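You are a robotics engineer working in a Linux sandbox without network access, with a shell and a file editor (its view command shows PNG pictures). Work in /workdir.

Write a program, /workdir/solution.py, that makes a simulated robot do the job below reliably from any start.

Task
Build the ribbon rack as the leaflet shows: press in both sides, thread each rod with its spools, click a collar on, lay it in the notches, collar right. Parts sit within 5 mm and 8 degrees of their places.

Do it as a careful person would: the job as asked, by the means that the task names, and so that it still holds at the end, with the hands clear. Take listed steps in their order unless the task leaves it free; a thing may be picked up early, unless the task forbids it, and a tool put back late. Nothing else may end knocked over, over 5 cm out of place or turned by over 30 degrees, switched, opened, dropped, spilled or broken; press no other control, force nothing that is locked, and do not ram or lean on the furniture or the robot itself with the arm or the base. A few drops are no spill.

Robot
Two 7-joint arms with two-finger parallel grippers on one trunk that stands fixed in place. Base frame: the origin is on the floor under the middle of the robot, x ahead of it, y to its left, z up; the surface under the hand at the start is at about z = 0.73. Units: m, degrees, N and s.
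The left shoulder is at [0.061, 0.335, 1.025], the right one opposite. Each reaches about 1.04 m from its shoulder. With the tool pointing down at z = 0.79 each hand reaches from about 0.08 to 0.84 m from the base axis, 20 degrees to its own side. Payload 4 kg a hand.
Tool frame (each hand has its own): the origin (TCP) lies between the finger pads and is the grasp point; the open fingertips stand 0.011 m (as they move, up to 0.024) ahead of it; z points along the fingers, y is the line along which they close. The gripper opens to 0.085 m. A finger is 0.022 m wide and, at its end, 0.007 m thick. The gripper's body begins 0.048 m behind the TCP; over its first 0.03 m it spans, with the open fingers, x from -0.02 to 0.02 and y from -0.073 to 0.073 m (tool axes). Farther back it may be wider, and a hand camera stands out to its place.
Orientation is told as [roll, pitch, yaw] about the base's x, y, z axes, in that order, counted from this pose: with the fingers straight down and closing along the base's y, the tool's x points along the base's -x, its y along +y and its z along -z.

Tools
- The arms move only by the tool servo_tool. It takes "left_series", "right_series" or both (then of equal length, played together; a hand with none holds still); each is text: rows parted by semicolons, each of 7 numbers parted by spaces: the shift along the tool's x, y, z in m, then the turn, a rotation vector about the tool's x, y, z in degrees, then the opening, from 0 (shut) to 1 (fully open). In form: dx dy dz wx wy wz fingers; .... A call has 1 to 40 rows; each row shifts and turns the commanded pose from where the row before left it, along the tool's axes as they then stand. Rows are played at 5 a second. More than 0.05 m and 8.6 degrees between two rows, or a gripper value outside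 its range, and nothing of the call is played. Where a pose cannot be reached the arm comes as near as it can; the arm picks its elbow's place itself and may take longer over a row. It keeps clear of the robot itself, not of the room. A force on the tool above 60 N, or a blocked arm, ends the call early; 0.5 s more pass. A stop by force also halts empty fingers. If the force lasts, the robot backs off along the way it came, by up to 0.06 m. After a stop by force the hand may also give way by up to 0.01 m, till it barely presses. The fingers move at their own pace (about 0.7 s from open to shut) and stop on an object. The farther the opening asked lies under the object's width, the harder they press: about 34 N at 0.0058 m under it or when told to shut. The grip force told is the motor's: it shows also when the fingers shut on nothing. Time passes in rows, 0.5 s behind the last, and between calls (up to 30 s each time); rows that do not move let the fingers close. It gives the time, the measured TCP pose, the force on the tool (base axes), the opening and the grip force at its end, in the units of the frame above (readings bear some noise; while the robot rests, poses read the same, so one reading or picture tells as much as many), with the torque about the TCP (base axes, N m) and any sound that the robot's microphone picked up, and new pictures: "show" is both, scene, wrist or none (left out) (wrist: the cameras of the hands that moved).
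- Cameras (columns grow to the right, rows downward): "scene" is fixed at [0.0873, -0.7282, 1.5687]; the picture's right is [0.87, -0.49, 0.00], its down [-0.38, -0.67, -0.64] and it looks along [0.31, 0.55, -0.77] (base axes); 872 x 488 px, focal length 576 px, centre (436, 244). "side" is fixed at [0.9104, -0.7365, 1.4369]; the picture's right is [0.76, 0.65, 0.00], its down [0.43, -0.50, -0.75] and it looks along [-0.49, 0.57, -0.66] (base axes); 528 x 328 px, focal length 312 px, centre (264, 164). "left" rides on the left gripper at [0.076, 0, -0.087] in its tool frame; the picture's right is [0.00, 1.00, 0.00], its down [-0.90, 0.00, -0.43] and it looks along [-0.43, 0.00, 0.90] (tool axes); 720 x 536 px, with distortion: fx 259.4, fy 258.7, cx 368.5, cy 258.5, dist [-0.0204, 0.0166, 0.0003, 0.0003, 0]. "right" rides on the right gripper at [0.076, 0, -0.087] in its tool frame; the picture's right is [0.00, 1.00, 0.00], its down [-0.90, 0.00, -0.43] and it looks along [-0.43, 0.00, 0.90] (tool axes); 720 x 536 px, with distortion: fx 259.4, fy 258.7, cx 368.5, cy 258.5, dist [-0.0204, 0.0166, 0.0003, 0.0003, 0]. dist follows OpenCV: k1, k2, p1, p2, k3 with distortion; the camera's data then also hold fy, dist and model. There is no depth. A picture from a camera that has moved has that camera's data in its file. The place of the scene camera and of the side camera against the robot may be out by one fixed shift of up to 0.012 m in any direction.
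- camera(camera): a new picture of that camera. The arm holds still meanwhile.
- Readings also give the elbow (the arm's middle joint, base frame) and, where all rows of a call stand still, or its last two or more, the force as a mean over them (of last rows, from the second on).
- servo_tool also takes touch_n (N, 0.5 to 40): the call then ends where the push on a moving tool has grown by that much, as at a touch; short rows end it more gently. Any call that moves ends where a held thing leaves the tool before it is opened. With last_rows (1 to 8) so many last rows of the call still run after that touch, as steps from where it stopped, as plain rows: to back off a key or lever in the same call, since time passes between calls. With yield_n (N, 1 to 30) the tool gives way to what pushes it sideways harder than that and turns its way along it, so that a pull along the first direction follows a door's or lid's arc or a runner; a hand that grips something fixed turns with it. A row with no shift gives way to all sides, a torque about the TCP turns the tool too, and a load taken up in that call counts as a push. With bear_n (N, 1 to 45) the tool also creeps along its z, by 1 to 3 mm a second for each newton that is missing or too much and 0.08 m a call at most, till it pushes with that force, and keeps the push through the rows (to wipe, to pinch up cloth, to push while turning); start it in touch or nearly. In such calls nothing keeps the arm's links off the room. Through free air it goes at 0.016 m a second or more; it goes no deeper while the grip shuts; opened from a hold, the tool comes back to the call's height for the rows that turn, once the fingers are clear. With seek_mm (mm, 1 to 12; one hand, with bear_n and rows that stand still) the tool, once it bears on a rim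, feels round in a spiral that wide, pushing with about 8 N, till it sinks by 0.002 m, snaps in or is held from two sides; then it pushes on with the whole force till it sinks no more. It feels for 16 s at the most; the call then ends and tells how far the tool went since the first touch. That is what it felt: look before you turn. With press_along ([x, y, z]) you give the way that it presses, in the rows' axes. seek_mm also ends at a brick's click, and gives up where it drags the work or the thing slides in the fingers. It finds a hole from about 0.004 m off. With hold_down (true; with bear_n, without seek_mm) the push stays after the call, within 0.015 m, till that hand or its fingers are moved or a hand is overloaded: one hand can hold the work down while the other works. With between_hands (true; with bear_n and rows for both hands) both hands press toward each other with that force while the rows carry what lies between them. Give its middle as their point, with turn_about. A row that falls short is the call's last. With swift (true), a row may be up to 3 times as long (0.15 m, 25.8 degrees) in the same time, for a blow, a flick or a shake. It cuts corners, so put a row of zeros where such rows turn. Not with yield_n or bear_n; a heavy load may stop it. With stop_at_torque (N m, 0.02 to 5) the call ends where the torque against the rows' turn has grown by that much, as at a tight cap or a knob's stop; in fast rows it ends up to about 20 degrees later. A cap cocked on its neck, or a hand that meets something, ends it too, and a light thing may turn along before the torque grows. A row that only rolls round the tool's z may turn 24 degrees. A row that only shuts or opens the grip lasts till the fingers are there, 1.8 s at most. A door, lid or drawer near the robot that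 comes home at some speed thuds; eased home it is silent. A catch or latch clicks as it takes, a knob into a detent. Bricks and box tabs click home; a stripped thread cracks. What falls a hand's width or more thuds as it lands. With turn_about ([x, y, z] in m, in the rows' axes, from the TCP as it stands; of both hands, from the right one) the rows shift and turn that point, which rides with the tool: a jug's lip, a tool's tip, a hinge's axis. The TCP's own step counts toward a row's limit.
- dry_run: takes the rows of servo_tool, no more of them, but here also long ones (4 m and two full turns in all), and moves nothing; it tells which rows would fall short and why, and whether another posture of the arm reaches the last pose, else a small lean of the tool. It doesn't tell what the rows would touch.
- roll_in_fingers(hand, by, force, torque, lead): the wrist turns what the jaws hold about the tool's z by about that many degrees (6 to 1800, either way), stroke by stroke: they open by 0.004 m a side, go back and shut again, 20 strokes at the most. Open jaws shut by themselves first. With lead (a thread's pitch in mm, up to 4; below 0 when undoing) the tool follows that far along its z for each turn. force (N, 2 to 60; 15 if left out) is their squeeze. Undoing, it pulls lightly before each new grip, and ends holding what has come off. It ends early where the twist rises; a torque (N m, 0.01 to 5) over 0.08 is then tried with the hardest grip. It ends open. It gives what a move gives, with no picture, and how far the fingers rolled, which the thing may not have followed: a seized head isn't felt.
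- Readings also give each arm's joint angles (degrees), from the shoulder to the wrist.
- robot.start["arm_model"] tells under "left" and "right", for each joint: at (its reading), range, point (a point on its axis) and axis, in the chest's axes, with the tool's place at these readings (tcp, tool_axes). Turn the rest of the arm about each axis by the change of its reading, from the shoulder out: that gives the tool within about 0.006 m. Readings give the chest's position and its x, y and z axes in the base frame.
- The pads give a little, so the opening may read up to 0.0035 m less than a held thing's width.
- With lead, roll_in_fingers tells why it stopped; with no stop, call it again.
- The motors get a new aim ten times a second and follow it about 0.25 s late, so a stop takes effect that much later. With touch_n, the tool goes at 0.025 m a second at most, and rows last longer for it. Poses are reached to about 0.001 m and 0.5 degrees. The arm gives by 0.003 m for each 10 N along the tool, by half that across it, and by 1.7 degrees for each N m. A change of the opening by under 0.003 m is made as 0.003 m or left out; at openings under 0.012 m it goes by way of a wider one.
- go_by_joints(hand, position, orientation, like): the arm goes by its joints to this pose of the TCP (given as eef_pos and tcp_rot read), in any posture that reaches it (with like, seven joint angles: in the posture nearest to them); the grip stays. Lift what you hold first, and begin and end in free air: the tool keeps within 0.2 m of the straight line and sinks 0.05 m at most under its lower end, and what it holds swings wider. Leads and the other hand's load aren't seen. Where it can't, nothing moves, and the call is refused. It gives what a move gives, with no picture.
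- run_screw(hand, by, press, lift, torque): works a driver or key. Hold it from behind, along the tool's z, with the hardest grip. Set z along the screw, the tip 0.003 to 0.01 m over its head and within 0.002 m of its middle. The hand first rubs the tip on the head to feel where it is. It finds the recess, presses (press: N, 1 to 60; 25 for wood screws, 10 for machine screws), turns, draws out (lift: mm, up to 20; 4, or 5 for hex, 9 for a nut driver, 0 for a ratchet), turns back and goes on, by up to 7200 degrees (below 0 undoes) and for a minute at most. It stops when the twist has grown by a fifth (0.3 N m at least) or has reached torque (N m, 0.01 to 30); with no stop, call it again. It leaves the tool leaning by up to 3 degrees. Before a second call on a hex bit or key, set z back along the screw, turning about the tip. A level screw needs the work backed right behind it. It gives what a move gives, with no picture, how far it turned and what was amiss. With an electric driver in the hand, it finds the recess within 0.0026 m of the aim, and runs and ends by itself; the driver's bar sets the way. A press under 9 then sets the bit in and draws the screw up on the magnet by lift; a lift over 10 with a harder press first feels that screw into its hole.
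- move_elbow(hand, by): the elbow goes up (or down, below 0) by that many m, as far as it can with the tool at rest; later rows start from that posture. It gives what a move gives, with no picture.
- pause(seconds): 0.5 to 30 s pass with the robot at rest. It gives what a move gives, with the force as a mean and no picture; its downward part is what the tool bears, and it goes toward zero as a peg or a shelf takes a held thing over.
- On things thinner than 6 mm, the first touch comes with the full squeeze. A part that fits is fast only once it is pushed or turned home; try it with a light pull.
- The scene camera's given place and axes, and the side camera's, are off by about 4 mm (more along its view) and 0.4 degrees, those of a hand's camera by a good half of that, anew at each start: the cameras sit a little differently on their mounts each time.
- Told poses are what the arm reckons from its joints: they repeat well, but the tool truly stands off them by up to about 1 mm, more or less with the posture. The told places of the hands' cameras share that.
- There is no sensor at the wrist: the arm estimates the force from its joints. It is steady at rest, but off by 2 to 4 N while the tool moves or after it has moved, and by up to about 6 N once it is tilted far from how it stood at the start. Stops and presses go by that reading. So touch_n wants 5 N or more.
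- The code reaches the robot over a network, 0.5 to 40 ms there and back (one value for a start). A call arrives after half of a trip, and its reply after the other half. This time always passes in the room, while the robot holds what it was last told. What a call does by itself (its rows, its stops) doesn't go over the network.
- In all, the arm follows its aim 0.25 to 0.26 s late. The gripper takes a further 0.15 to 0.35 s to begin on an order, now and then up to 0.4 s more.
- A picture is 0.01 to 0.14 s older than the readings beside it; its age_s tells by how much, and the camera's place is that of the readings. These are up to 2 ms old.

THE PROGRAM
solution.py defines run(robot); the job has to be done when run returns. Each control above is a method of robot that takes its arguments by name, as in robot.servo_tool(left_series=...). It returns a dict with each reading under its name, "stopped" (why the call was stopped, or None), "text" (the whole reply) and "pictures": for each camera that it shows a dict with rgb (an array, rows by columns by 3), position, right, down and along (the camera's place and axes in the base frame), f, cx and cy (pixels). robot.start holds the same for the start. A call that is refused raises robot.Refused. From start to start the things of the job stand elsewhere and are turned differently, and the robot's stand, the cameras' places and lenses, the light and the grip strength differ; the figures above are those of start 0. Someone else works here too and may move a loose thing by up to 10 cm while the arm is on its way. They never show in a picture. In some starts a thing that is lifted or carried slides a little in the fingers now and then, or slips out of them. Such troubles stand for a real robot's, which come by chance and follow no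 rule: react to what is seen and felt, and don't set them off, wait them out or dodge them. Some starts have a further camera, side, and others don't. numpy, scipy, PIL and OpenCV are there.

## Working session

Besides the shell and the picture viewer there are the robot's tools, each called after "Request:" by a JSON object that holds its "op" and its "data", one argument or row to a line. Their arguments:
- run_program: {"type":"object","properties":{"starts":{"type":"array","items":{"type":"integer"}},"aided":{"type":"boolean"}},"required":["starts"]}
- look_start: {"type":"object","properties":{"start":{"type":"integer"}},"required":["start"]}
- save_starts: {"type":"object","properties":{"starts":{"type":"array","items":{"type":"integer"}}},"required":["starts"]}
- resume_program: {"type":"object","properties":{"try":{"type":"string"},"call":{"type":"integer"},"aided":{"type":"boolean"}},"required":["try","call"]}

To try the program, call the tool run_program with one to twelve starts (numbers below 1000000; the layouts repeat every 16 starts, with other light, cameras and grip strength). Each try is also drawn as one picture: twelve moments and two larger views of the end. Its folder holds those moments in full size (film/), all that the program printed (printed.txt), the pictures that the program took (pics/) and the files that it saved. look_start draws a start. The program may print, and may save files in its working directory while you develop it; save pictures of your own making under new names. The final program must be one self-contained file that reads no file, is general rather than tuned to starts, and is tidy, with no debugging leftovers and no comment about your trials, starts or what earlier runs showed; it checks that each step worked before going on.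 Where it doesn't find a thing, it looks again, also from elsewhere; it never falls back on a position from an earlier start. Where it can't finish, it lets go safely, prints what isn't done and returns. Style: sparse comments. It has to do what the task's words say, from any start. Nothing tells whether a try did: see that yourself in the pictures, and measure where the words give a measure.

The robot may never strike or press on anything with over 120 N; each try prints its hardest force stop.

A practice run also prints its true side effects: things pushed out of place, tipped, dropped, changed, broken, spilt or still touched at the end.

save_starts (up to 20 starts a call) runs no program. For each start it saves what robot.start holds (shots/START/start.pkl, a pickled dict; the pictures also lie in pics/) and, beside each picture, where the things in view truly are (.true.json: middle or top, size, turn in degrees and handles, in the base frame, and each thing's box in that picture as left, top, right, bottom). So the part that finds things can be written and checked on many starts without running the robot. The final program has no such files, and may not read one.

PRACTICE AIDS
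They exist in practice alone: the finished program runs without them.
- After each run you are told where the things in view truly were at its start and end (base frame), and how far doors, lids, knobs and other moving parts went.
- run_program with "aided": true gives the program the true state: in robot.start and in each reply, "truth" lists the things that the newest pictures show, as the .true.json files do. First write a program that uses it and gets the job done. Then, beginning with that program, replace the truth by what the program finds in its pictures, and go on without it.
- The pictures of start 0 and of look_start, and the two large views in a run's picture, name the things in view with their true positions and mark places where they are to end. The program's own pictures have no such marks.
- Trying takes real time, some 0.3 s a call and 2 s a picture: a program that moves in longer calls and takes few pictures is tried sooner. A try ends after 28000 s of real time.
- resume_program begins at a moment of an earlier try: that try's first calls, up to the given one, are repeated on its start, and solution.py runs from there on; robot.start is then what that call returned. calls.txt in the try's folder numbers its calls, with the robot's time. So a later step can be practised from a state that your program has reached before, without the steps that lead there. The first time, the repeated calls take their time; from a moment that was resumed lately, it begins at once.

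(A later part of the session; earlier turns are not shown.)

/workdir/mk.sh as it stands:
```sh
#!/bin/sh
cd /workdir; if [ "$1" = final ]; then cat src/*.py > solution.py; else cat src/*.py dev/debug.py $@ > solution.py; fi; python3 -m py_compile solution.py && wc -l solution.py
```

```bash
cd /workdir && cat src/60_job.py; cat dev/debug.py dev/off.py
```

```text
# ---------------------------------------------------------------- the job

VIEWS = {"right": [((-20, -90, 330), (160, -110, 30)), ((70, -260, 330), (-10, -300, 0)), ((-150, -230, 330), (-20, -220, 0)),
                   ((-190, 60, 300), (0, 130, 20)), ((30, -20, 320), (0, 160, 20))],
         "left": [((-170, 220, 310), (0, 200, 20)), ((-40, 390, 320), (0, 330, 0)), ((10, 340, 310), (0, 120, 20)),
                  ((130, 170, 350), (20, 160, 20))]}


class Hands:
    """Looking, travelling, taking and letting go."""

    def __init__(self, robot):
        self.robot, self.scene = robot, Scene()
        self.arms = {name: Arm(robot, name) for name in ("left", "right")}
        self.active = None

    def obstacles(self, *but):
        if not self.scene.kit:
            return [box((200, 1200), (-1000, 1000), (700, 900))]
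        return self.scene.obstacles(*but) + [TABLE.at(self.scene.kit)]

    def check(self, arm, stopped):
        """Raises if the load is gone or the move was stopped."""
        if arm.held and arm.gap < arm.width - 6 * MM:
            part, arm.held = arm.held, None
            part.pose = None
            raise Trouble(f"the {part} slipped out of the fingers")
        if arm.held:
            arm.held.pose = arm.pose @ arm.hold
        if stopped:
            raise Trouble(f"the {arm.name} arm was stopped: {stopped}")

    def park(self, arm):
        self.go(arm, Pose([0.34, np.copysign(0.48, arm.shoulder[1]), 1.04], leaning(180, 5)))

    def travel(self, arm, goal):
        for other in self.arms.values():
            if other is not arm and self.active is not arm:
                self.park(other)
        self.active = arm
        self.go(arm, goal)

    def go(self, arm, goal):
        path = route(arm, goal, self.obstacles(arm.held), 0.018)
        if arm.reaches(path):
            self.check(arm, arm.move(*path))
        else:
            height = max(max(pose.p[2] for pose in path) + 0.06, 1.0)
            self.check(arm, arm.shift((height - arm.pose.p[2]) * UP, speed=0.2))
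            self.check(arm, arm.swing_to(goal.shifted((height - goal.p[2]) * UP)))
            self.check(arm, arm.move(goal))
        if norm(arm.pose.p - goal.p) > 0.01:
            raise Trouble(f"the {arm.name} arm fell short")

    def shoot(self, arm):
        return Shot(self.robot.camera(camera=arm.name)["pictures"][arm.name], arm)

    def view(self, arm, eye, target):
        if not arm.held:
            arm.opening = FULL_GAP
        self.travel(arm, viewpoint(arm, eye, target, self.obstacles(arm.held)))
        return self.shoot(arm)

    def tour(self, names, jitter=0.0):
        random = np.random.default_rng(int(self.arms["right"].reading["time_s"]))
        return [self.view(self.arms[name], self.scene.kit @ mm(*eye) + jitter * random.normal(size=3), self.scene.kit @ mm(*target))
                for name in names for eye, target in VIEWS[name]]

    def plan(self, part, goals):
        plans = [plan_grasp(self.scene, arm, part, goals) for arm in self.arms.values()]
        return min(plans, key=lambda plan: plan.cost + 0.15 * (plan.arm is not self.active))

    def take(self, part, goals, plan=None):
        """Picks the part up, unless a hand holds it already. Returns that hand's arm."""
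        for arm in self.arms.values():
            if arm.held is part:
                return arm
        cost, arm, tool, width, opening = plan or self.plan(part, goals)
        if not arm:
            raise Trouble(f"no way to take the {part}")
        planned = part.pose
        arm.opening = max(opening, 0.05)
        self.travel(arm, tool.shifted(0.06 * way_in(tool)))
        self.confirm(part, [self.shoot(arm)])
        anchor = planned.local(tool.p)
        tool = tool.shifted((part.pose @ anchor - tool.p) * [1, 1, 0])
        if norm(tool.p - planned @ anchor) > 5 * MM:
            return self.take(part, goals)
        arm.opening = opening
        arm.move(tool.shifted(0.06 * way_in(tool)))
        stopped = arm.move(tool.shifted(0.03 * way_in(tool)), speed=0.1) or arm.move(tool, speed=0.025, touch_n=9)
        if not stopped:
            arm.set_fingers(width - 8 * MM if width > 0.04 and isinstance(part, Spool) else 0)
        if stopped or not width - 5 * MM < arm.gap < width + 2 * MM:
            arm.set_fingers(opening)
            arm.shift(0.06 * way_in(tool))
            part.pose = None
            raise Trouble(f"the {part} was missed")
        arm.held, arm.width = part, width
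        arm.hold = arm.pose.inv @ part.pose
        if isinstance(part, Ring) and arm.hold.axis[2] > 0:
            arm.hold = arm.hold @ Pose(np.zeros(3), about(AHEAD, 180))
        arm.hold.p[1] = 0 if isinstance(part, (Ring, Side)) else arm.hold.p[1]
        rise = 0.06 if isinstance(part, Rod) else 0.04
        self.check(arm, arm.move(*way_out(arm, self.scene.obstacles(part), rise), speed=0.06))
        return arm

    def confirm(self, part, shots):
        """Measures a part that should be in plain view; forgets its place if it is not there."""
        if (self.scene.fit(part, shots, (3, 3, 0.7), 1, 8 * MM) or 0) < part.SURE:
            part.pose = None
            raise Trouble(f"the {part} is not where it was")

    def measure(self, arm, targets):
        """Finds afresh how the load sits in the fingers, and where its targets stand."""
        shot, part = self.shoot(arm), arm.held
        part.pose = shot.tool @ arm.hold
        guesses = [Guess(part, (4, 0.7, 4), (1, 6, 1), shot.tool.R, shot.tool.advanced(0.01).p)]
        guesses += [Guess(target, (1.5, 1.5, 0.4), 0.7) for target in targets]
        support, count = adjust(guesses, [shot], self.scene.parts, 3 * MM, (5, 3, 2, 1.5))
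        arm.hold = shot.tool.inv @ part.pose
        part.pose = arm.pose @ arm.hold
        return support, count

    def aim(self, arm, goal):
        """The nearest tool pose that has the load at the goal."""
        now = arm.pose @ arm.hold
        return Pose(goal.p, goal.R if isinstance(arm.held, Side) else swing(now.axis, goal.axis) @ now.R) @ arm.hold.inv

    def bring(self, arm, goals, hover, targets):
        """Brings the load over its goal and lines it up. `goals` gives them anew as the targets are measured.
        Returns the tool pose for letting go."""
        part = arm.held
        for _ in range(4):
            tool = plan_release(self.scene, arm, part, arm.hold, arm.width, goals())[1]
            if not tool:
                raise Trouble(f"no way to put the {part} in its place")
            chosen = np.argmin([norm(goal.p - (tool @ arm.hold).p) for _, goal in goals()])
            over = tool.shifted(hover(tool @ arm.hold))
            if norm(arm.pose.twist_to(over) * [1, 1, 1, 0.1, 0.1, 0.1]) > 0.03:
                self.travel(arm, over)
            else:
                self.check(arm, arm.move(over, speed=0.1))
            self.measure(arm, targets)
            better = self.aim(arm, goals()[chosen][1])
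            change = tool.twist_to(better)
            if norm(change[:3]) < 4 * MM and np.degrees(norm(change[3:])) < 2.5:
                return better
        raise Trouble(f"the {part} could not be lined up")

    def lower(self, arm, tool, entry):
        """Sinks the load to the tool pose, feeling round if it lands `entry` above it instead of going in.
        Returns how far above that pose it stopped."""
        for miss in np.vstack([np.zeros(3), circle(1.3 * MM, 0, 6)[0], circle(2.6 * MM, 0, 10)[0]]):
            height = max(arm.pose.p[2] - tool.p[2], entry + 4 * MM)
            self.check(arm, arm.move(*(tool.shifted(miss + lift * UP) for lift in (height, entry + 4 * MM)), speed=0.06))
            if not arm.move(tool.shifted(miss + max(entry - 6 * MM, 0) * UP), speed=0.012, touch_n=6):
                arm.shift((tool.p[2] - arm.pose.p[2]) * UP, speed=0.025, touch_n=8)
            self.check(arm, None)
            if arm.pose.p[2] - tool.p[2] < entry - 4.5 * MM:
                return arm.pose.p[2] - tool.p[2]
            self.check(arm, arm.shift(7 * MM * UP))
        raise Trouble(f"the {arm.held} does not go in")

    def press(self, arm, travel):
        """Pushes straight down till something snaps home, then takes the push off. Returns whether it did."""
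        rest, floor = arm.force, arm.pose.p[2] - travel
        arm.heard = ""
        for _ in range(40):
            push = arm.force - rest
            if "snap" in arm.heard or push[2] > 50 or arm.pose.p[2] < floor:
                break
            if arm.shift(0.15 * MM * push * [1, 1, 0] * (norm(push[:2]) > 3) - 2.5 * MM * UP):
                break
        for _ in range(6):
            push = arm.force - rest
            if push[2] < 4:
                break
            arm.shift(0.45 * MM * push[2] * UP + 0.15 * MM * push * [1, 1, 0])
        return "snap" in arm.heard

    def let_go(self, arm, pose, rise=0.05):
        part, arm.held = arm.held, None
        arm.set_fingers(arm.width + 2 * PLAY)
        part.pose = pose
        self.check(arm, arm.shift(rise * way_in(arm.pose)))


class Builder(Hands):
    def __init__(self, robot):
        super().__init__(robot)
        self.seated, self.laid = {}, []

    def survey(self):
        scene, right = self.scene, self.arms["right"]
        first = self.view(right, vec(0.55, -0.08, 1.16), vec(0.58, -0.08, 0.75))
        calibrate_on_pads(right, [first])
        scene.anchor([first])
        shots = [first] + self.tour(["right", "left"])
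        for arm in self.arms.values():
            calibrate_on_pads(arm, [shot for shot in shots if shot.arm is arm])
        scene.fit(scene.base, shots, 5, 1, 5 * MM)
        scene.calibrate(shots, list(self.arms.values()))
        scene.lay_out()
        scene.read_leaflet(shots[1])
        scene.search(shots)
        scene.calibrate(shots, list(self.arms.values()))

    def stand_rod(self):
        scene = self.scene
        options = []
        for rod in self.loose_rods:
            for block in scene.blocks:
                column = Rod(block.seat.shifted(0.02 * UP))
                beads = np.vstack([solid.beads() for solid in column.solids])
                if clearance([Pose(np.zeros(3))], beads, scene.solids(rod, block))[0] > 2 * MM:
                    options.append((self.plan(rod, [(0, block.seat)]), rod, block))
        plan, rod, block = min(options, key=lambda o: o[0].cost - 20 * o[1].centre[2] + norm(o[1].pose.p - o[2].pose.p))
        arm = self.take(rod, None, plan)
        tool = self.bring(arm, lambda: [(0, block.seat)], lambda goal: 0.03 * UP, [block])
        self.lower(arm, tool, 18 * MM)
        self.let_go(arm, block.seat)
        self.confirm(rod, [self.shoot(arm)])

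    def press_side(self, place):
        scene = self.scene
        side = min((side for side in scene.sides if side not in self.seated.values()), key=lambda side: -side.pose.p[1])
        goals = lambda: [(0, scene.base.seat(place))]
        arm = self.take(side, goals())
        tool = self.bring(arm, goals, lambda goal: mm(0, -22 * place, 24), [scene.base])
        self.lower(arm, tool, 10 * MM)
        if not self.press(arm, 0.034):
            raise Trouble("the side does not snap in")
        self.seated[place] = side
        self.let_go(arm, scene.base.seat(place))

    def thread(self, rod, colour):
        rings = [ring for ring in self.scene.rings if ring.colour == colour and ring.pose]
        seat = rod.level(len(rod.rings)) + rings[0].HEIGHT / 2
        lifts = (4, 12, 22, 35) if colour in HUES else (3,)
        goals = lambda: [(lift / 25, rod.pose @ Pose(mm(0, 0, seat + lift))) for lift in lifts]
        plan, ring = min(((self.plan(ring, goals()), ring) for ring in rings), key=lambda option: option[0].cost)
        arm = self.take(ring, goals(), plan)
        entry = lambda goal: rod.tip[2] + ring.HEIGHT / 2 * MM - goal.p[2]
        aside = 0 if colour in HUES else 0.02
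        tool = self.bring(arm, goals, lambda goal: (entry(goal) + 0.012) * UP, [rod])
        self.lower(arm, tool, entry(tool @ arm.hold))
        self.scene.rings.remove(ring)
        self.let_go(arm, None, rod.tip[2] + 0.035 - arm.pose.p[2])
        rod.rings.append(ring)
        self.confirm(rod, [self.shoot(arm)])

    def click_collar(self, rod):
        arm, gap = self.active, 15 * MM
        top = rod.pose @ mm(0, 0, rod.level(5))
        tools = [Pose(top + (fingertip(gap) + 6 * MM) * UP, leaning(azimuth, 0)) for azimuth in range(0, 360, 10)]
        costs = rate(self.scene, arm, tools, [gap], self.scene.obstacles(rod), 0.04)
        tool = tools[np.argmin(costs + [0.1 * norm(turn_of(tool.R @ arm.pose.R.T)) for tool in tools])]
        arm.opening = gap
        self.travel(arm, tool.shifted(0.03 * UP))
        self.check(arm, arm.move(tool, speed=0.025, touch_n=8))
        rod.fastened = self.press(arm, 12 * MM)
        self.check(arm, arm.shift(0.04 * UP))
        if not rod.fastened:
            raise Trouble("the collar does not click")

    def lay(self, rod, row):
        scene = self.scene
        goals = lambda: [(0, scene.base.notches(row))]
        arm = self.take(rod, goals())
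        tool = self.bring(arm, goals, lambda goal: 0.035 * UP, [scene.base])
        self.lower(arm, tool, 16 * MM)
        self.let_go(arm, scene.base.notches(row))
        self.laid.append(rod)
        self.confirm(rod, [self.shoot(arm)])

    @property
    def loose_rods(self):
        standing = [self.scene.rod_in(block) for block in self.scene.blocks]
        return [rod for rod in self.scene.rods if not rod.rings and rod not in standing]

    def step(self):
        scene = self.scene
        if not scene.rows:
            return self.survey()
        if scene.missing:
            raise Trouble("not found: " + ", ".join(map(str, scene.missing)))
        if self.loose_rods:
            return self.stand_rod()
        for place in (1, -1):
            if place not in self.seated:
                return self.press_side(place)
        row = len(self.laid)
        rod = min((rod for rod in scene.rods if rod not in self.laid), key=lambda rod: (-len(rod.rings), rod.pose.p[0]))
        if len(rod.rings) < 5:
            return self.thread(rod, (scene.rows[row] + [Collar.colour])[len(rod.rings)])
        return self.lay(rod, row) if rod.fastened else self.click_collar(rod)


def run(robot):
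    builder = Builder(robot)
    try:
        while len(builder.laid) < 3:
            builder.step()
        builder.park(builder.active)
    except Trouble as trouble:
        print("Not done:", trouble)


# ---- development logging
import pickle, time, traceback, copy
np.set_printoptions(precision=1, suppress=True, linewidth=200)
_LOG = open("log.txt", "w")
_B = [None]
_N = [0]
def _now():
    return max(a.reading["time_s"] for a in _B[0].arms.values()) if _B[0] else 0
def LOG(*a):
    print("%6.1f" % _now(), *a, file=_LOG, flush=True)
def _kit(p):
    return (_B[0].scene.kit.local(p) * 1e3) if _B[0].scene.kit else p * 1e3
def _att(t):
    back = -t.axis
    return "az%d tilt%d cam%+.1f" % (np.degrees(np.arctan2(back[1], back[0])) % 360, angle(back, UP), t.R[2, 0])
def _wrap(cls, name):
    def deco(f):
        old = getattr(cls, name)
        setattr(cls, name, lambda self, *a, **k: f(old, self, *a, **k))
    return deco
@_wrap(Hands, "__init__")
def _(old, self, robot):
    old(self, robot); _B[0] = self
    pickle.dump({k: (v if k != "pictures" else {n: {a: b for a, b in p.items() if a != "rgb"} for n, p in v.items()}) for k, v in robot.start.items()}, open("start.pkl", "wb"))
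@_wrap(Hands, "shoot")
def _(old, self, arm):
    p = self.robot.camera(camera=arm.name)["pictures"][arm.name]
    s = Shot(p, arm); s.n = _N[0]; _N[0] += 1
    pickle.dump(dict(hand=arm.name, pic=p, read={k: v for k, v in arm.reading.items() if k not in ("pictures", "truth")},
                     state=pickle.dumps(_plain((self.scene, arm.held, arm.hold, arm.mount, arm.width)))), open("s%03d.pkl" % s.n, "wb"))
    LOG("  shot", s.n, arm.name, "lag %.2f" % (norm(s.tool.p - arm.pose.p) * 1e3), "j", arm.joints.round())
    return s
def _plain(x, memo=None):
    memo = {} if memo is None else memo
    if isinstance(x, (list, tuple)): return [_plain(v, memo) for v in x]
    if isinstance(x, dict): return {k: _plain(v, memo) for k, v in x.items()}
    if isinstance(x, (Part, Pose, Scene)):
        if id(x) not in memo:
            memo[id(x)] = d = {"__class__": type(x).__name__}
            d.update({k: _plain(v, memo) for k, v in vars(x).items()})
        return memo[id(x)]
    return x
@_wrap(Arm, "note")
def _(old, self, r):
    out = old(self, r)
    h = [t for t in r["text"].splitlines() if t.startswith("heard")]
    if out or h or _VERBOSE[0]: LOG("    ", self.name, _kit(self.pose.p), "F", self.force, "gap %.1f" % (self.gap * 1e3), out or "", *h)
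    return out
_VERBOSE = [0]
@_wrap(Arm, "swing_to")
def _(old, self, t):
    LOG("  SWING", self.name, self.joints.round(), self.postures([t])[0].round()); return old(self, t)
@_wrap(Hands, "plan")
def _(old, self, part, goals):
    t = time.time(); p = old(self, part, goals)
    LOG("  plan", part, _kit(part.centre), "%.2f" % p.cost, *((p.arm.name, _att(p.tool), "in part", part.pose.local(p.tool.p) * 1e3, "open %d" % (p.opening * 1e3)) if p.arm else ()), "%.1fs" % (time.time() - t))
    return p
@_wrap(Scene, "fit")
def _(old, self, part, shots, *a, **k):
    p0 = part.centre; r = old(self, part, shots, *a, **k)
    if len(shots) < 3: LOG("  fit", part, r and round(r, 2), "moved", (part.centre - p0) * 1e3, "tilt %.1f" % angle(part.pose.axis, UP))
    return r
@_wrap(Hands, "measure")
def _(old, self, arm, targets, *a):
    h0, t0 = arm.hold, [getattr(t, "tip", t.centre) for t in targets]
    r = old(self, arm, targets, *a); d = h0.twist_to(arm.hold)
    LOG("  measure", _att(arm.pose), r and (r[0] * 100).round(), r and r[1], "hold", d[:3] * 1e3, np.degrees(d[3:]), "targets", *[(getattr(t, "tip", t.centre) - c) * 1e3 for t, c in zip(targets, t0)], "gap %.1f" % (arm.gap * 1e3))
    return r
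for _name in ("lower", "press"):
    @_wrap(Hands, _name)
    def _(old, self, arm, *a, _name=_name, **k):
        _VERBOSE[0] = 1
        try: r = old(self, arm, *a, **k)
        finally: _VERBOSE[0] = 0
        LOG("  " + _name, r); return r
for _name in [n for n, f in vars(Builder).items() if callable(f) and n not in ("__init__", "step")]:
    @_wrap(Builder, _name)
    def _(old, self, *a, _name=_name, **k):
        LOG(_name.upper(), *[x if not isinstance(x, list) else len(x) for x in a])
        try: return old(self, *a, **k)
        except Trouble as e: LOG("TROUBLE", _name, e); raise
_run = run
def run(robot):
    try: _run(robot)
    except Exception: LOG(traceback.format_exc()); print(traceback.format_exc()[-400:])
    LOG("END", [str(p) for p in _B[0].scene.missing], "cpu %.0f" % time.process_time())
import sys,glob,time,pickle; sys.path.insert(0,'/workdir')
from lib0 import tile,save
for _f in sorted(glob.glob('/workdir/src/*.py')): exec(compile(open(_f).read(),_f,'exec'))
np.set_printoptions(precision=2,suppress=True,linewidth=170)
SURV=sorted(glob.glob('/workdir/runs/00[89]_start*/survey.pkl'),key=lambda f:int(f.split('start')[1].split('/')[0])%16)
def survey(i):
    D=pickle.load(open(SURV[i],'rb'))
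    class R: start=dict(D['start'],pictures={})
    from lib0 import load
    n=int(SURV[i].split('start')[1].split('/')[0]); R.start['pictures']=load(n)['pictures']
    A={h:Arm(R,h) for h in('left','right')}; S=[]
    for s in D['shots']:
        A[s['hand']].reading=s['read']; S.append(Shot(s['pic'],A[s['hand']]))
    b=np.array([t for t in D['truth'] if 'side' in t['name']][0]['centre'])+[-.004,.125,0]; b[2]=.757
    return A,S,D['truth'],b
def draw(shot,parts,scenery=None,k=2,crop=None):
    im=cv2.resize(np.clip(shot.image,0,255).astype(np.uint8),None,fx=k,fy=k,interpolation=cv2.INTER_CUBIC)
    for p in parts:
        P,uv,n=shot.trace(p,[s for q in (scenery or parts) if q is not p for s in q.solids])
        for u in uv: cv2.circle(im,tuple(np.round((u+.5)*k-.5).astype(int)),0 if k<2 else 1,(0,255,255),-1)
    if crop is not None:
        c,r=crop; u=((shot.project(np.array(c))+.5)*k).astype(int); im=cv2.copyMakeBorder(im,2000,2000,2000,2000,0); u=np.clip(u,-1000,2500)+2000
        im=im[u[1]-r:u[1]+r,u[0]-r:u[0]+r]
    return im
```

```bash
cd /workdir && ./mk.sh && ls runs | tail -5 && cat lib0.py && cat /tmp/c.py /tmp/d.py
```

```text
1581 solution.py
009_start15
009_start20
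009_start27
009_start29
009_start9
import numpy as np, pickle, json, cv2
def load(i):
    return pickle.load(open(f'/workdir/shots/{i}/start.pkl','rb'))
def truth(i):
    return json.load(open(f'/workdir/shots/{i}/pics/000_scene.true.json'))['things']
def proj(c,P):
    P=np.asarray(P,float)-np.asarray(c['position'])
    x=P@np.asarray(c['right']); y=P@np.asarray(c['down']); z=P@np.asarray(c['along'])
    x=x/z;y=y/z
    if 'dist' in c:
        k1,k2,p1,p2,k3=c['dist']; r=x*x+y*y; g=1+k1*r+k2*r*r+k3*r**3
        x,y=x*g+2*p1*x*y+p2*(r+2*x*x), y*g+p1*(r+2*y*y)+2*p2*x*y
    return np.stack([c['cx']+c['f']*x,c['cy']+c.get('fy',c['f'])*y],-1)
def ortho(c,x0,x1,y0,y1,z,res):
    xs=np.arange(x1,x0,-res); ys=np.arange(y1,y0,-res)
    X,Y=np.meshgrid(xs,ys,indexing='ij')
    uv=proj(c,np.stack([X,Y,np.full_like(X,z)],-1)).astype(np.float32)
    return cv2.remap(c['rgb'],uv[...,0],uv[...,1],cv2.INTER_CUBIC)
def save(n,im): cv2.imwrite(n,im[...,::-1])
import glob
def pk(run):
    fs=sorted(glob.glob(f'/workdir/runs/{run}*/p[0-9]*.pkl')); return [pickle.load(open(f,'rb')) for f in fs]
def plane(c,o,u,v,ur,vr,res,grid=.01,gain=1):
    us=np.arange(ur[0],ur[1],res); vs=np.arange(vr[1],vr[0],-res)
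    U,V=np.meshgrid(us,vs)
    P=np.array(o)+U[...,None]*np.array(u)+V[...,None]*np.array(v)
    uv=proj(c,P).astype(np.float32)
    im=cv2.remap(c['rgb'],uv[...,0],uv[...,1],cv2.INTER_CUBIC)
    im=np.clip(im*float(gain),0,255).astype(np.uint8)
    if grid:
        ov=im.copy()
        for g in np.arange(np.ceil(ur[0]/grid),ur[1]/grid):
            x=int(round((g*grid-ur[0])/res)); cv2.line(ov,(x,0),(x,im.shape[0]),(0,255,255),1)
        for g in np.arange(np.ceil(vr[0]/grid),vr[1]/grid):
            y=int(round((vr[1]-g*grid)/res)); cv2.line(ov,(0,y),(im.shape[1],y),(0,255,255),1)
        im=cv2.addWeighted(im,.75,ov,.25,0)
        for g in np.arange(np.ceil(ur[0]/grid),ur[1]/grid):
            x=int(round((g*grid-ur[0])/res)); cv2.putText(im,'%d'%round(g*grid*1e3),(x+1,10),0,.35,(255,255,0),1)
        for g in np.arange(np.ceil(vr[0]/grid),vr[1]/grid):
            y=int(round((vr[1]-g*grid)/res)); cv2.putText(im,'%d'%round(g*grid*1e3),(1,y-1),0,.35,(255,255,0),1)
    return im
def tile(ims,cols):
    h=max(m.shape[0] for m in ims); w=max(m.shape[1] for m in ims)
    o=np.zeros((-(-len(ims)//cols)*h,cols*w,3),np.uint8)
    for i,m in enumerate(ims): o[i//cols*h:i//cols*h+m.shape[0],i%cols*w:i%cols*w+m.shape[1]]=m
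    return o
exec(open('/workdir/dev/off.py').read())
import os
def prep(i):
    f='/tmp/W%d.pkl'%i
    A,S,T,b=survey(i)
    if os.path.exists(f):
        W,m=pickle.load(open(f,'rb'))
        for a,x in zip(A.values(),m): a.mount=x
        return A,S,T,W
    for a in A.values(): calibrate_on_pads(a,[s for s in S if s.arm is a])
    W=Scene(); W.anchor(S[:1]); W.calibrate(S,list(A.values())); W.lay_out()
    W.rings+=[Spool(c) for c in list(HUES)*2]; W.search(S); W.calibrate(S,list(A.values()))
    pickle.dump((W,[a.mount for a in A.values()]),open(f,'wb')); return A,S,T,W
if __name__=='__main__':
  I=list(map(int,sys.argv[1:]))
  for i in I: prep(i)
  for VIVID in (0,1.5,3,5):
    by={};E={}
    for i in I:
        A,S,T,W=prep(i); rng=np.random.default_rng(0)
        adjust([Guess(p,2,2) for p in W.parts],S,W.parts)
        for p in W.parts:
            k=type(p).__name__; p0=p.pose
            by.setdefault(k,[]).append(adjust([Guess(p,1e-3,1e-3)],S,W.parts,reaches=(1.5,))[0][0])
            if k in('Rod','Collar'):
              for s in S:
                pts,uv,n=s.trace(p,W.solids(p))
                if len(pts)>20: o,w=s.nearest_edges(uv,n,3); E.setdefault(k,[]).extend(o[w>.2])
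    print(VIVID,{k:'%.2f/%.2f'%(min(v),np.mean(v)) for k,v in by.items()},{k:'%.2f'%np.median(np.abs(v)) for k,v in E.items()})
src=open('/tmp/c.py').read(); exec(src[:src.index("if __name__")])
def att(t):
    back=-t.axis; return "%d/%d%s"%(np.degrees(np.arctan2(back[1],back[0]))%360,angle(back,UP),'+' if t.R[2,0]>0 else '-')
def best(W,A,part,goals):
    p=min((plan_grasp(W,a,part,goals) for a in A.values()),key=lambda p:p.cost)
    if not p.arm: return 'NONE'
    way=part.pose
    c,t=plan_release(W,p.arm,part,p.tool.inv@way,p.width,goals)
    g=(t@p.tool.inv@way).p
    return '%s %.1f %s>%s%s'%(p.arm.name[0],p.cost,att(p.tool),att(t),'^%d'%round((g[2]-goals[0][1].p[2])*1e3) if len(goals)>1 and g[2]-goals[0][1].p[2]>.001 else '')
for i in map(int,sys.argv[1:]):
    A,S,T,W=prep(i); t0=time.time()
    print('==',i,W.kit.p,[str(m) for m in W.missing])
    out=[]
    for r in [r for r in W.rods if r.pose and r not in [W.rod_in(b) for b in W.blocks]]:
        free=[b for b in W.blocks if not W.rod_in(b)]
        out.append('rod '+' | '.join(best(W,A,r,[(0,b.seat)]) for b in free))
    for r,b in zip(W.rods,W.blocks): r.pose=b.seat
    for s,pl in zip(sorted(W.sides,key=lambda s:-s.pose.p[1]),(1,-1)):
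        out.append('side '+best(W,A,s,[(0,W.base.seat(pl))])); s.pose=W.base.seat(pl)
    print('  ',';  '.join(out))
    rows=[['green','pink','gold','blue'],['blue','white','pink','red'],['red','gold','green','white']]
    for row,rod in enumerate(W.rods):
        out=[]
        for col in rows[row]+['black']:
            R=[r for r in W.rings if r.colour==col and r.pose]
            if not R: out.append('x'); rod.rings.append(Spool(col)); continue
            seat=rod.level(len(rod.rings))+R[0].HEIGHT/2
            goals=[(l/25,rod.pose@Pose(mm(0,0,seat+l))) for l in ((4,12,22,35) if col in HUES else (3,))]
            o=[best(W,A,r,goals) for r in R]; k=np.argmin([float(x.split()[1]) if x!='NONE' else 99 for x in o])
            out.append(o[k]); W.rings.remove(R[k]); rod.rings.append(R[k])
        out.append('LAY '+best(W,A,rod,[(0,W.base.notches(row))])); rod.pose=W.base.notches(row)
        print('     ',';  '.join(o for o in out if 'NONE' in o or o.startswith('LAY') and i<3 or o!='x' and float(o.split()[-2])>1.4),end='')
    print('   t %.0f'%(time.time()-t0))
```

Request:
{"op": "run_program", "data": {
  "starts": [4,20]
}}

```text
start 4: the program ran to its end; ended at 339 s after 229 calls; force stops 0; side effects: none; picture: runs/010_start4/film.png
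truly, at the start (base frame, m): spool rod middle [0.469, 0.085, 0.815], turned -90.0 degrees; red ribbon spool middle [0.543, -0.385, 0.75], turned 146.0 degrees; gold ribbon spool middle [0.564, 0.305, 0.75], turned -90.0 degrees; green ribbon spool middle [0.617, -0.46, 0.75], turned 85.0 degrees; white ribbon spool middle [0.687, 0.225, 0.75], turned 83.0 degrees; spool rod middle [0.569, 0.085, 0.815], turned -90.0 degrees; blue ribbon spool middle [0.469, 0.22, 0.75], turned -90.0 degrees; white ribbon spool middle [0.454, -0.467, 0.75], turned 38.0 degrees; pink ribbon spool middle [0.481, 0.371, 0.75], turned 67.0 degrees; red ribbon spool middle [0.695, 0.388, 0.75], turned -35.0 degrees; spool rod middle [0.669, 0.085, 0.815], turned -90.0 degrees; green ribbon spool middle [0.564, 0.22, 0.75], turned -90.0 degrees; pink ribbon spool middle [0.434, -0.313, 0.75], turned 121.0 degrees; gold ribbon spool middle [0.716, -0.416, 0.75], turned 141.0 degrees; blue ribbon spool middle [0.659, -0.3, 0.75], turned -90.0 degrees; stepped rack side middle [0.579, -0.175, 0.787], turned -90.0 degrees
truly, at the end (base frame, m): spool rod middle [0.469, 0.085, 0.815], turned -90.0 degrees; red ribbon spool middle [0.543, -0.385, 0.75], turned 146.0 degrees; gold ribbon spool middle [0.564, 0.305, 0.75], turned -90.0 degrees; green ribbon spool middle [0.469, 0.084, 0.78], turned 115.0 degrees; white ribbon spool middle [0.687, 0.225, 0.75], turned 83.0 degrees; spool rod middle [0.569, 0.085, 0.815], turned -90.0 degrees; blue ribbon spool middle [0.469, 0.22, 0.75], turned -90.0 degrees; white ribbon spool middle [0.454, -0.467, 0.75], turned 38.0 degrees; pink ribbon spool middle [0.481, 0.371, 0.75], turned 67.0 degrees; red ribbon spool middle [0.695, 0.388,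 0.75], turned -35.0 degrees; spool rod middle [0.669, 0.085, 0.815], turned -90.0 degrees; green ribbon spool middle [0.564, 0.22, 0.75], turned -90.0 degrees; pink ribbon spool middle [0.469, 0.085, 0.802], turned -178.0 degrees; gold ribbon spool middle [0.469, 0.085, 0.823], turned 122.0 degrees; blue ribbon spool middle [0.469, 0.085, 0.845], turned -70.0 degrees; stepped rack side middle [0.577, 0.013, 0.795], turned -90.0 degrees
Not done: the rod is not where it was

start 20: the program ran to its end; ended at 363 s after 237 calls; force stops 0; side effects: none; picture: runs/010_start20/film.png
truly, at the start (base frame, m): spool rod middle [0.469, 0.085, 0.815], turned -90.0 degrees; red ribbon spool middle [0.543, -0.385, 0.75], turned 146.0 degrees; gold ribbon spool middle [0.564, 0.305, 0.75], turned -90.0 degrees; green ribbon spool middle [0.617, -0.46, 0.75], turned 85.0 degrees; white ribbon spool middle [0.687, 0.225, 0.75], turned 83.0 degrees; spool rod middle [0.569, 0.085, 0.815], turned -90.0 degrees; blue ribbon spool middle [0.469, 0.22, 0.75], turned -90.0 degrees; white ribbon spool middle [0.454, -0.467, 0.75], turned 38.0 degrees; pink ribbon spool middle [0.481, 0.371, 0.75], turned 67.0 degrees; red ribbon spool middle [0.695, 0.388, 0.75], turned -35.0 degrees; spool rod middle [0.669, 0.085, 0.815], turned -90.0 degrees; green ribbon spool middle [0.564, 0.22, 0.75], turned -90.0 degrees; pink ribbon spool middle [0.434, -0.313, 0.75], turned 121.0 degrees; gold ribbon spool middle [0.716, -0.416, 0.75], turned 141.0 degrees; blue ribbon spool middle [0.659, -0.3, 0.75], turned -90.0 degrees; stepped rack side middle [0.579, -0.175, 0.787], turned -90.0 degrees
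truly, at the end (base frame, m): spool rod middle [0.641, -0.052, 0.829], turned -180.0 degrees; red ribbon spool middle [0.543, -0.385, 0.75], turned 146.0 degrees; gold ribbon spool middle [0.564, 0.305, 0.75], turned -90.0 degrees; green ribbon spool middle [0.617, -0.46, 0.75], turned 85.0 degrees; white ribbon spool middle [0.653, 0.174, 0.75], turned 90.0 degrees; spool rod middle [0.569, 0.086, 0.815], turned -89.0 degrees; blue ribbon spool middle [0.568, 0.086, 0.78], turned -93.0 degrees; white ribbon spool middle [0.454, -0.467, 0.75], turned 38.0 degrees; pink ribbon spool middle [0.641, -0.039, 0.828], turned 0.0 degrees; red ribbon spool middle [0.695, 0.388, 0.75], turned -35.0 degrees; spool rod middle [0.669, 0.085, 0.815], turned -90.0 degrees; green ribbon spool middle [0.641, -0.016, 0.828], turned -180.0 degrees; pink ribbon spool middle [0.434, -0.313, 0.75], turned 121.0 degrees; gold ribbon spool middle [0.64, -0.061, 0.828], turned 0.0 degrees; blue ribbon spool middle [0.641, -0.083, 0.828], turned -180.0 degrees; stepped rack side middle [0.578, 0.011, 0.795], turned -90.0 degrees
Not done: the white spool was missed
```

```bash
cd /workdir && cat runs/010_start4/log.txt | cut -c1-170
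```

```text
   0.0 SURVEY
   8.2   shot 0 right lag 0.93 j [   6.   42.  -31.   46.  -12.   95. -107.]
  10.5   shot 1 right lag 1.04 j [  -7.   29.  -34.   85.  -28.   49. -102.]
  13.6   shot 2 right lag 1.06 j [-14.  46. -18.  51. -10.  95. -73.]
  16.0   shot 3 right lag 1.27 j [ -50.    9.  -41.  119.   17.   36. -115.]
  19.0   shot 4 right lag 0.59 j [ 10.  21. -37. 107. -34.  29. -84.]
  22.0   shot 5 right lag 1.04 j [ -12.   60.  -48.   58.    1.   72. -104.]
  30.8   shot 6 left lag 1.31 j [ 38.  12. -55. 121.   9.  25. 101.]
  33.0   shot 7 left lag 1.20 j [ 44.  39. -45.  84.   7.  64. 109.]
  35.2   shot 8 left lag 1.62 j [ 43.  55. -48.  79. -10.  66. 101.]
  37.6   shot 9 left lag 2.17 j [  2.  52. -26.  42.  -1.  91.  42.]
  37.6 PRESS_SIDE 1
  37.6   plan side [   3.7 -124.5   48.5] 1.17 right az279 tilt0 cam-0.0 in part [22.  0. 76.] open 18 0.0s
  57.8   shot 10 right lag 1.41 j [  5.  45. -22.  75. -18.  63.  28.]
  57.8   fit side 0.84 moved [-1.1  0.5  0.1] tilt 0.1
  68.6   shot 11 right lag 1.48 j [ 22.  56. -20.  57. -17.  70.  40.]
  68.6   measure az33 tilt0 cam-0.0 [84. 99.] [ 69. 119.] hold [ 0.6  0.6 -0.6] [-0.5 -0.   0. ] targets [-0.9  0.6  0.2] gap 9.9
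  70.4      right [24.2 62.9 97.6] F [-0.8 -0.3  0.4] gap 9.9 
  72.0      right [24.5 63.6 94.5] F [-1.6 -0.6  2.2] gap 9.9 stopped in row 6 (right hand): the force on the tool changed by as much as was asked; the commanded pose now
  73.2      right [ 24.5  63.3 101.4] F [ 0.1 -0.9 -0.5] gap 9.9 
  74.2      right [25.7 63.  96.9] F [-0.4 -1.2  0.6] gap 9.9 
  75.8      right [25.9 63.3 94.3] F [-0.7 -1.   0.6] gap 9.9 stopped in row 5 (right hand): the force on the tool changed by as much as was asked; the commanded pose now
  76.9      right [ 25.6  63.2 101.3] F [-0.2 -0.4  1.1] gap 9.9 
  78.0      right [25.  64.4 97.6] F [-0.1 -1.4 -1.5] gap 9.9 
  79.6      right [25.6 64.6 94.4] F [-0.1 -1.7  0.2] gap 9.9 stopped in row 6 (right hand): the force on the tool changed by as much as was asked; the commanded pose now
  80.8      right [ 25.2  64.3 100.7] F [-0.7 -0.4  0.3] gap 9.9 
  81.8      right [23.6 64.2 98. ] F [ 0.2 -1.5 -1.5] gap 9.9 
  83.3      right [24.1 64.3 94.2] F [-1.1 -1.7  0.7] gap 9.9 stopped in row 5 (right hand): the force on the tool changed by as much as was asked; the commanded pose now
  84.4      right [ 24.2  64.4 101.4] F [-0.5 -0.6 -0.5] gap 9.9 
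  85.5      right [23.  63.4 97.2] F [ 0.7 -0.5 -0.3] gap 9.9 
  87.2      right [23.4 63.6 94.1] F [-1.2 -0.4  2.3] gap 9.9 stopped in row 6 (right hand): the force on the tool changed by as much as was asked; the commanded pose now
  88.3      right [ 23.   63.3 101. ] F [-0.5 -0.7  0.9] gap 9.9 
  89.4      right [24.  61.6 97.9] F [-1.1  0.8 -0.4] gap 9.9 
  91.5      right [24.1 61.8 87.3] F [ 0.2 -0.4  1.8] gap 9.9 
  92.8      right [24.4 61.8 84.3] F [-0.5 -2.2  1.7] gap 9.9 
  92.8   lower 0.0008022970418528619
  93.9      right [24.6 61.9 84.2] F [-1.  -2.7  5. ] gap 9.9 
  95.0      right [24.9 62.1 84. ] F [-1.5 -3.3  9.1] gap 9.9 
  96.1      right [25.2 62.  84. ] F [-0.7 -3.4 11.2] gap 9.9 
  97.2      right [25.2 62.1 84. ] F [-2.4 -4.4 14.5] gap 9.9 
  98.3      right [25.2 62.2 84. ] F [-4.  -5.4 18.7] gap 9.9 
  99.4      right [25.2 62.3 83.9] F [-5.  -6.1 21.5] gap 9.9 
 100.5      right [25.1 62.1 83.8] F [-5.  -5.6 24.1] gap 9.9 
 101.6      right [24.4 61.9 82.9] F [-4.8 -4.9 27.5] gap 9.9  heard: snap
 102.9      right [24.3 61.9 83. ] F [ 0.4  0.  11.5] gap 9.9 
 104.0      right [23.6 61.5 82.7] F [1.5 0.2 4. ] gap 9.9 
 104.0   press True
 107.7 PRESS_SIDE -1
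 107.7   plan side [   3.6 -174.6   48.5] 0.00 right az150 tilt0 cam+0.0 in part [22. -0. 76.] open 26 0.0s
 110.4   shot 12 right lag 1.24 j [ -0.  44. -21.  78. -16.  62.  23.]
 110.4   fit side 0.88 moved [-1.   0.4  0.2] tilt 0.1
 120.9   shot 13 right lag 1.79 j [ 15.  50. -19.  69. -16.  63.  35.]
 120.9   measure az0 tilt0 cam-0.0 [88. 96.] [69. 74.] hold [ 0.8  0.6 -0. ] [-0.3  0.   0.1] targets [-1.2 -0.2  0.2] gap 9.9
 122.7      right [ 23.2 -60.3  98.2] F [-0.9  0.1  0. ] gap 9.9 
 124.3      right [ 23.3 -60.3  94. ] F [-1.  -2.9  1.9] gap 9.9 stopped in row 5 (right hand): the force on the tool changed by as much as was asked; the commanded pose 
 125.4      right [ 22.8 -60.6 101.1] F [-1.5 -0.4  1. ] gap 9.9 
 126.5      right [ 24.2 -60.3  97.9] F [-0.8 -0.3  0.1] gap 9.9 
 128.2      right [ 24.8 -59.9  93.8] F [-0.8 -0.1  0.5] gap 9.9 stopped in row 6 (right hand): the force on the tool changed by as much as was asked; the commanded pose 
 129.3      right [ 24.6 -60.2 101.1] F [-0.2 -1.1 -0.6] gap 9.9 
 130.4      right [ 23.1 -59.6  97.6] F [-0.8 -2.3 -0.4] gap 9.9 
 131.9      right [ 23.2 -58.8  93.9] F [-0.3 -1.6  1.3] gap 9.9 stopped in row 5 (right hand): the force on the tool changed by as much as was asked; the commanded pose 
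 133.1      right [ 23.4 -59.8 100.8] F [-0.8 -1.5 -0.1] gap 9.9 
 134.2      right [ 22.2 -58.8  97.7] F [ 0.  -1.5 -0.6] gap 9.9 
 135.8      right [ 22.8 -59.1  93.9] F [-0.9 -1.4  0.3] gap 9.9 stopped in row 6 (right hand): the force on the tool changed by as much as was asked; the commanded pose 
 136.9      right [ 22.  -59.4 100.6] F [-0.9  0.1  0.1] gap 9.9 
 138.0      right [ 21.7 -59.9  98.2] F [-1.5 -1.7 -0.9] gap 9.9 
 139.6      right [ 22.1 -59.6  93.9] F [-0.3 -0.5  0.3] gap 9.9 stopped in row 5 (right hand): the force on the tool changed by as much as was asked; the commanded pose 
 140.7      right [ 21.3 -60.1 100.8] F [-0.7 -0.7 -1.4] gap 9.9 
 141.8      right [ 22.4 -61.9  98.3] F [-1.7 -0.7  0.1] gap 9.9 
 143.4      right [ 22.3 -61.7  94.1] F [-1.4  0.6  1.5] gap 9.9 stopped in row 5 (right hand): the force on the tool changed by as much as was asked; the commanded pose 
 144.5      right [ 22.6 -61.5 101. ] F [-1.8 -1.  -0.7] gap 9.9 
 145.6      right [ 23.6 -61.9  97.7] F [-0.6 -1.1  0.9] gap 9.9 
 147.7      right [ 23.5 -61.1  87.9] F [ 0.2 -2.7 -0.3] gap 9.9 
 149.0      right [ 23.6 -60.7  84. ] F [-0.7 -0.8  2.4] gap 9.9 
 149.0   lower 0.0002575016231566307
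 150.1      right [ 23.9 -60.7  83.8] F [-1.2 -1.2  6.6] gap 9.9 
 151.2      right [ 24.4 -60.6  83.9] F [-1.6 -1.5  9.7] gap 9.9 
 152.3      right [ 24.5 -60.7  83.8] F [-3.1 -1.5 14.2] gap 9.9 
 153.4      right [ 24.4 -60.5  83.7] F [-3.2 -2.5 16.7] gap 9.9 
 154.5      right [ 24.3 -60.4  83.6] F [-4.6 -3.3 19.9] gap 9.9 
 155.6      right [ 23.4 -60.4  82.7] F [-5.7 -3.3 22.8] gap 9.9  heard: snap
 156.7      right [ 23.4 -60.4  82.7] F [-1.1 -0.3  8. ] gap 9.9 
 157.8      right [ 23.4 -60.4  82.7] F [0.1 0.3 4.8] gap 9.9 
 157.8   press True
 161.4 THREAD rod green
 161.4   plan green spool [-10.6 270.5  11.3] 0.18 right az179 tilt38 cam+0.6 in part [-3.4 -0.  11.3] open 66 0.1s
 161.4   plan green spool [  41.2 -410.1   10.2] 0.18 right az239 tilt37 cam+0.6 in part [-2.1 -3.7 12.4] open 66 0.1s
 165.1   shot 14 right lag 1.69 j [-60.  65. -55.  83. -15.  46. -79.]
 165.1   fit green spool 0.97 moved [-0.6  0.2  0.2] tilt 0.3
 178.3   shot 15 right lag 1.12 j [ -4.  46. -54.  98.  -9.  28. -51.]
 178.3   measure az269 tilt38 cam+0.6 [93.  0.] [70.  0.] hold [ 1.   0.4 -0.2] [0.1 1.1 0. ] targets [0. 0. 0.] gap 49.5
 179.7      right [-106.5  131.   177.2] F [ 0.3 -1.7 -0.2] gap 49.5 
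 181.8      right [-106.1  130.6  167.5] F [ 0.4 -1.5 -1.1] gap 49.5 
 187.3      right [-106.7  130.5   57.2] F [ 0.2 -2.1  0.2] gap 49.5 
 187.3   lower -0.0007836270542964652
 191.3   shot 16 right lag 1.31 j [ -3.  46. -54.  96. -10.  30. -50.]
 191.3   fit rod 0.62 moved [-0.8 -0.6 -0.1] tilt 1.3
 191.3 THREAD rod pink
 191.3   plan pink spool [-141.9 -262.4   10.4] 0.35 left az159 tilt38 cam+0.6 in part [-3.8  1.4 12.2] open 66 0.1s
 191.3   plan pink spool [-93.6 421.5  11.4] 0.36 right az259 tilt38 cam+0.6 in part [-0.6 -3.2 11.2] open 66 0.2s
 201.3   shot 17 left lag 2.03 j [-62.  60. -21.  69.  71.  49. -97.]
 201.3   fit pink spool 0.98 moved [ 1.2 -0.5  0.6] tilt 0.6
 214.2   shot 18 left lag 1.87 j [ -45.   33.  -14.  100.   50.   66. -126.]
 214.2   measure az221 tilt37 cam+0.6 [91.  0.] [70.  0.] hold [-1.4  0.2 -1. ] [-0.  -0.3 -0. ] targets [0. 0. 0.] gap 49.5
 215.5      left [-109.   133.1  176.8] F [-0.8  0.9 -1. ] gap 49.5 
 217.6      left [-108.   133.8  166.6] F [-1.   0.9 -0.8] gap 49.5 
 222.3      left [-107.9  133.8   80. ] F [ 0.   2.4 -0.7] gap 49.5 
 222.3   lower 0.0003755675003856984
 226.1   shot 19 left lag 2.21 j [ -45.   34.  -13.   99.   50.   66. -126.]
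 226.1   fit rod 0.89 moved [1.7 0.8 0.3] tilt 1.4
 226.1 THREAD rod gold
 226.1   plan gold spool [-10.4 355.4  11.5] 0.35 right az269 tilt37 cam+0.6 in part [-0.  -3.5 11.4] open 66 0.1s
 226.1   plan gold spool [ 140.7 -366.3   10.2] 0.27 right az209 tilt38 cam+0.6 in part [-3.8 -2.2 12.6] open 66 0.1s
 233.7   shot 20 right lag 1.78 j [-40.  54. -33.  91.  17.  16. -70.]
 233.7   fit gold spool 0.97 moved [-1.   0.9  0.4] tilt 0.9
 246.6   shot 21 right lag 1.78 j [ 92.  37.  50. 105.   8.  20.  40.]
 246.6   measure az191 tilt37 cam+0.6 [92.  0.] [70.  0.] hold [ 1.   0.4 -0.6] [ 0.1 -0.3  0. ] targets [0. 0. 0.] gap 49.5
 248.0      right [-108.9  134.1  176.6] F [-0.7 -0.8  0. ] gap 49.5 
 249.9      right [-110.1  135.   166.8] F [-2.4 -0.8  0.8] gap 49.5 
 253.6      right [-109.6  134.7  101.8] F [-2.  -2.1  0.2] gap 49.5 
 253.6   lower -0.00023294260001271994
 257.2   shot 22 right lag 1.61 j [ 92.  38.  50. 106.   8.  19.  40.]
 257.2   fit rod 0.94 moved [-2.7  1.  -0.2] tilt 1.7
 257.2 THREAD rod blue
 257.2   plan blue spool [-105.7  270.6   11.4] 0.36 right az159 tilt37 cam+0.6 in part [-3.1  1.1 11.2] open 66 0.1s
 257.2   plan blue spool [  83.6 -249.7   10.8] 0.29 right az111 tilt38 cam+0.6 in part [-1.4  4.  12.4] open 66 0.1s
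 261.0   shot 23 right lag 1.53 j [52. 68. 63. 81. 23. 50. 73.]
 261.0   fit blue spool 0.99 moved [0.3 1.2 0.1] tilt 1.5
 273.1   shot 24 right lag 1.82 j [85. 63. 63. 58. 16. 84. 90.]
 273.1   measure az128 tilt36 cam+0.6 [93.  0.] [70.  0.] hold [1.7 0.1 0.5] [-0.1 -1.7 -0.1] targets [0. 0. 0.] gap 49.9
 274.5      right [-109.1  140.5  177.5] F [-2.9 -0.6  0.7] gap 49.9 
 276.6      right [-110.   140.8  166.8] F [-2.2 -0.4  0.4] gap 49.9 
 279.5      right [-110.3  140.1  124.6] F [-2.6 -0.3  0. ] gap 49.9 
 279.5   lower 0.00037851800314658846
 282.9   shot 25 right lag 1.86 j [86. 65. 64. 57. 16. 84. 90.]
 282.9   fit rod 0.95 moved [-1.   1.2 -0.3] tilt 2.2
 282.9 THREAD rod black
 282.9   plan collar [ 89.3 200.3   5.9] 0.60 left az61 tilt16 cam+0.3 in part [ 1.9  3.3 20.2] open 46 0.2s
 282.9   plan collar [-90.9 200.5   6.6] 0.90 right az122 tilt16 cam+0.3 in part [-1.8  3.2 19.7] open 46 0.4s
 282.9   plan collar [ -0.7 200.5   6. ] 0.75 right az148 tilt15 cam+0.3 in part [-3.3  1.9 20.1] open 46 0.2s
 292.3   shot 26 left lag 1.03 j [  3.  64. -32.  51.  13.  74. 102.]
 292.3   fit collar 0.77 moved [ 0.4 -0.2 -0.1] tilt 1.3
 303.6   shot 27 left lag 1.30 j [  2.  37. -38.  87.   7.  64.  87.]
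 303.6   measure az52 tilt15 cam+0.3 [58. 72.] [ 46. 159.] hold [-1.2  0.2  1.5] [-0.1 -1.5 -0. ] targets [ 0.9 -2.5 -0.1] gap 29.9
 305.0      left [-103.   138.   180.7] F [ 0.6  0.4 -0.9] gap 29.9 
 307.1      left [-103.2  137.1  170.7] F [-0.4  1.2  0.8] gap 29.9 
 309.2      left [-103.1  137.2  149.6] F [-0.2  1.8  0.7] gap 29.9 
 309.2   lower 0.0008147370997265702
 312.2   shot 28 left lag 1.06 j [  1.  38. -37.  87.   8.  63.  86.]
 312.2   fit rod 0.69 moved [ 0.4  0.9 -0.2] tilt 4.7
 312.2 CLICK_COLLAR rod
 317.6      left [-105.9  133.6  156.9] F [0.6 2.6 0.3] gap 14.3 
 318.7      left [-105.8  133.8  156.8] F [0.6 2.1 5.5] gap 14.3 
 319.8      left [-105.7  133.3  156.7] F [0.5 2.6 8.4] gap 14.7 
 320.9      left [-105.4  133.   156.6] F [ 0.   2.7 12. ] gap 14.7 
 322.0      left [-105.   132.8  156.4] F [-0.9  2.6 18. ] gap 14.7 
 323.1      left [-104.8  132.4  156.3] F [-1.6  2.4 21.8] gap 14.7 
 324.2      left [-104.3  132.1  156.2] F [-1.6  2.4 24.7] gap 14.7 
 325.3      left [-104.5  132.2  155.4] F [-2.3  3.1 28.4] gap 14.7  heard: snap
 326.6      left [-105.8  133.6  155.7] F [2.3 1.5 6.7] gap 14.7 
 327.7      left [-106.2  133.9  155.8] F [2. 1. 2.] gap 14.7 
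 327.7   press True
 329.2 LAY rod 0
 329.2   plan rod [-106.3  138.9   76. ] 0.04 right az142 tilt56 cam-0.8 in part [-8.   6.7 76. ] open 66 0.1s
 339.4   shot 29 right lag 1.10 j [ 88.  63.  35.  68. -25.  72. -61.]
 339.4   fit rod 0.49 moved [0. 0. 0.] tilt 4.7
 339.4 TROUBLE lay the rod is not where it was
 339.4 END ['rod'] cpu 19
```

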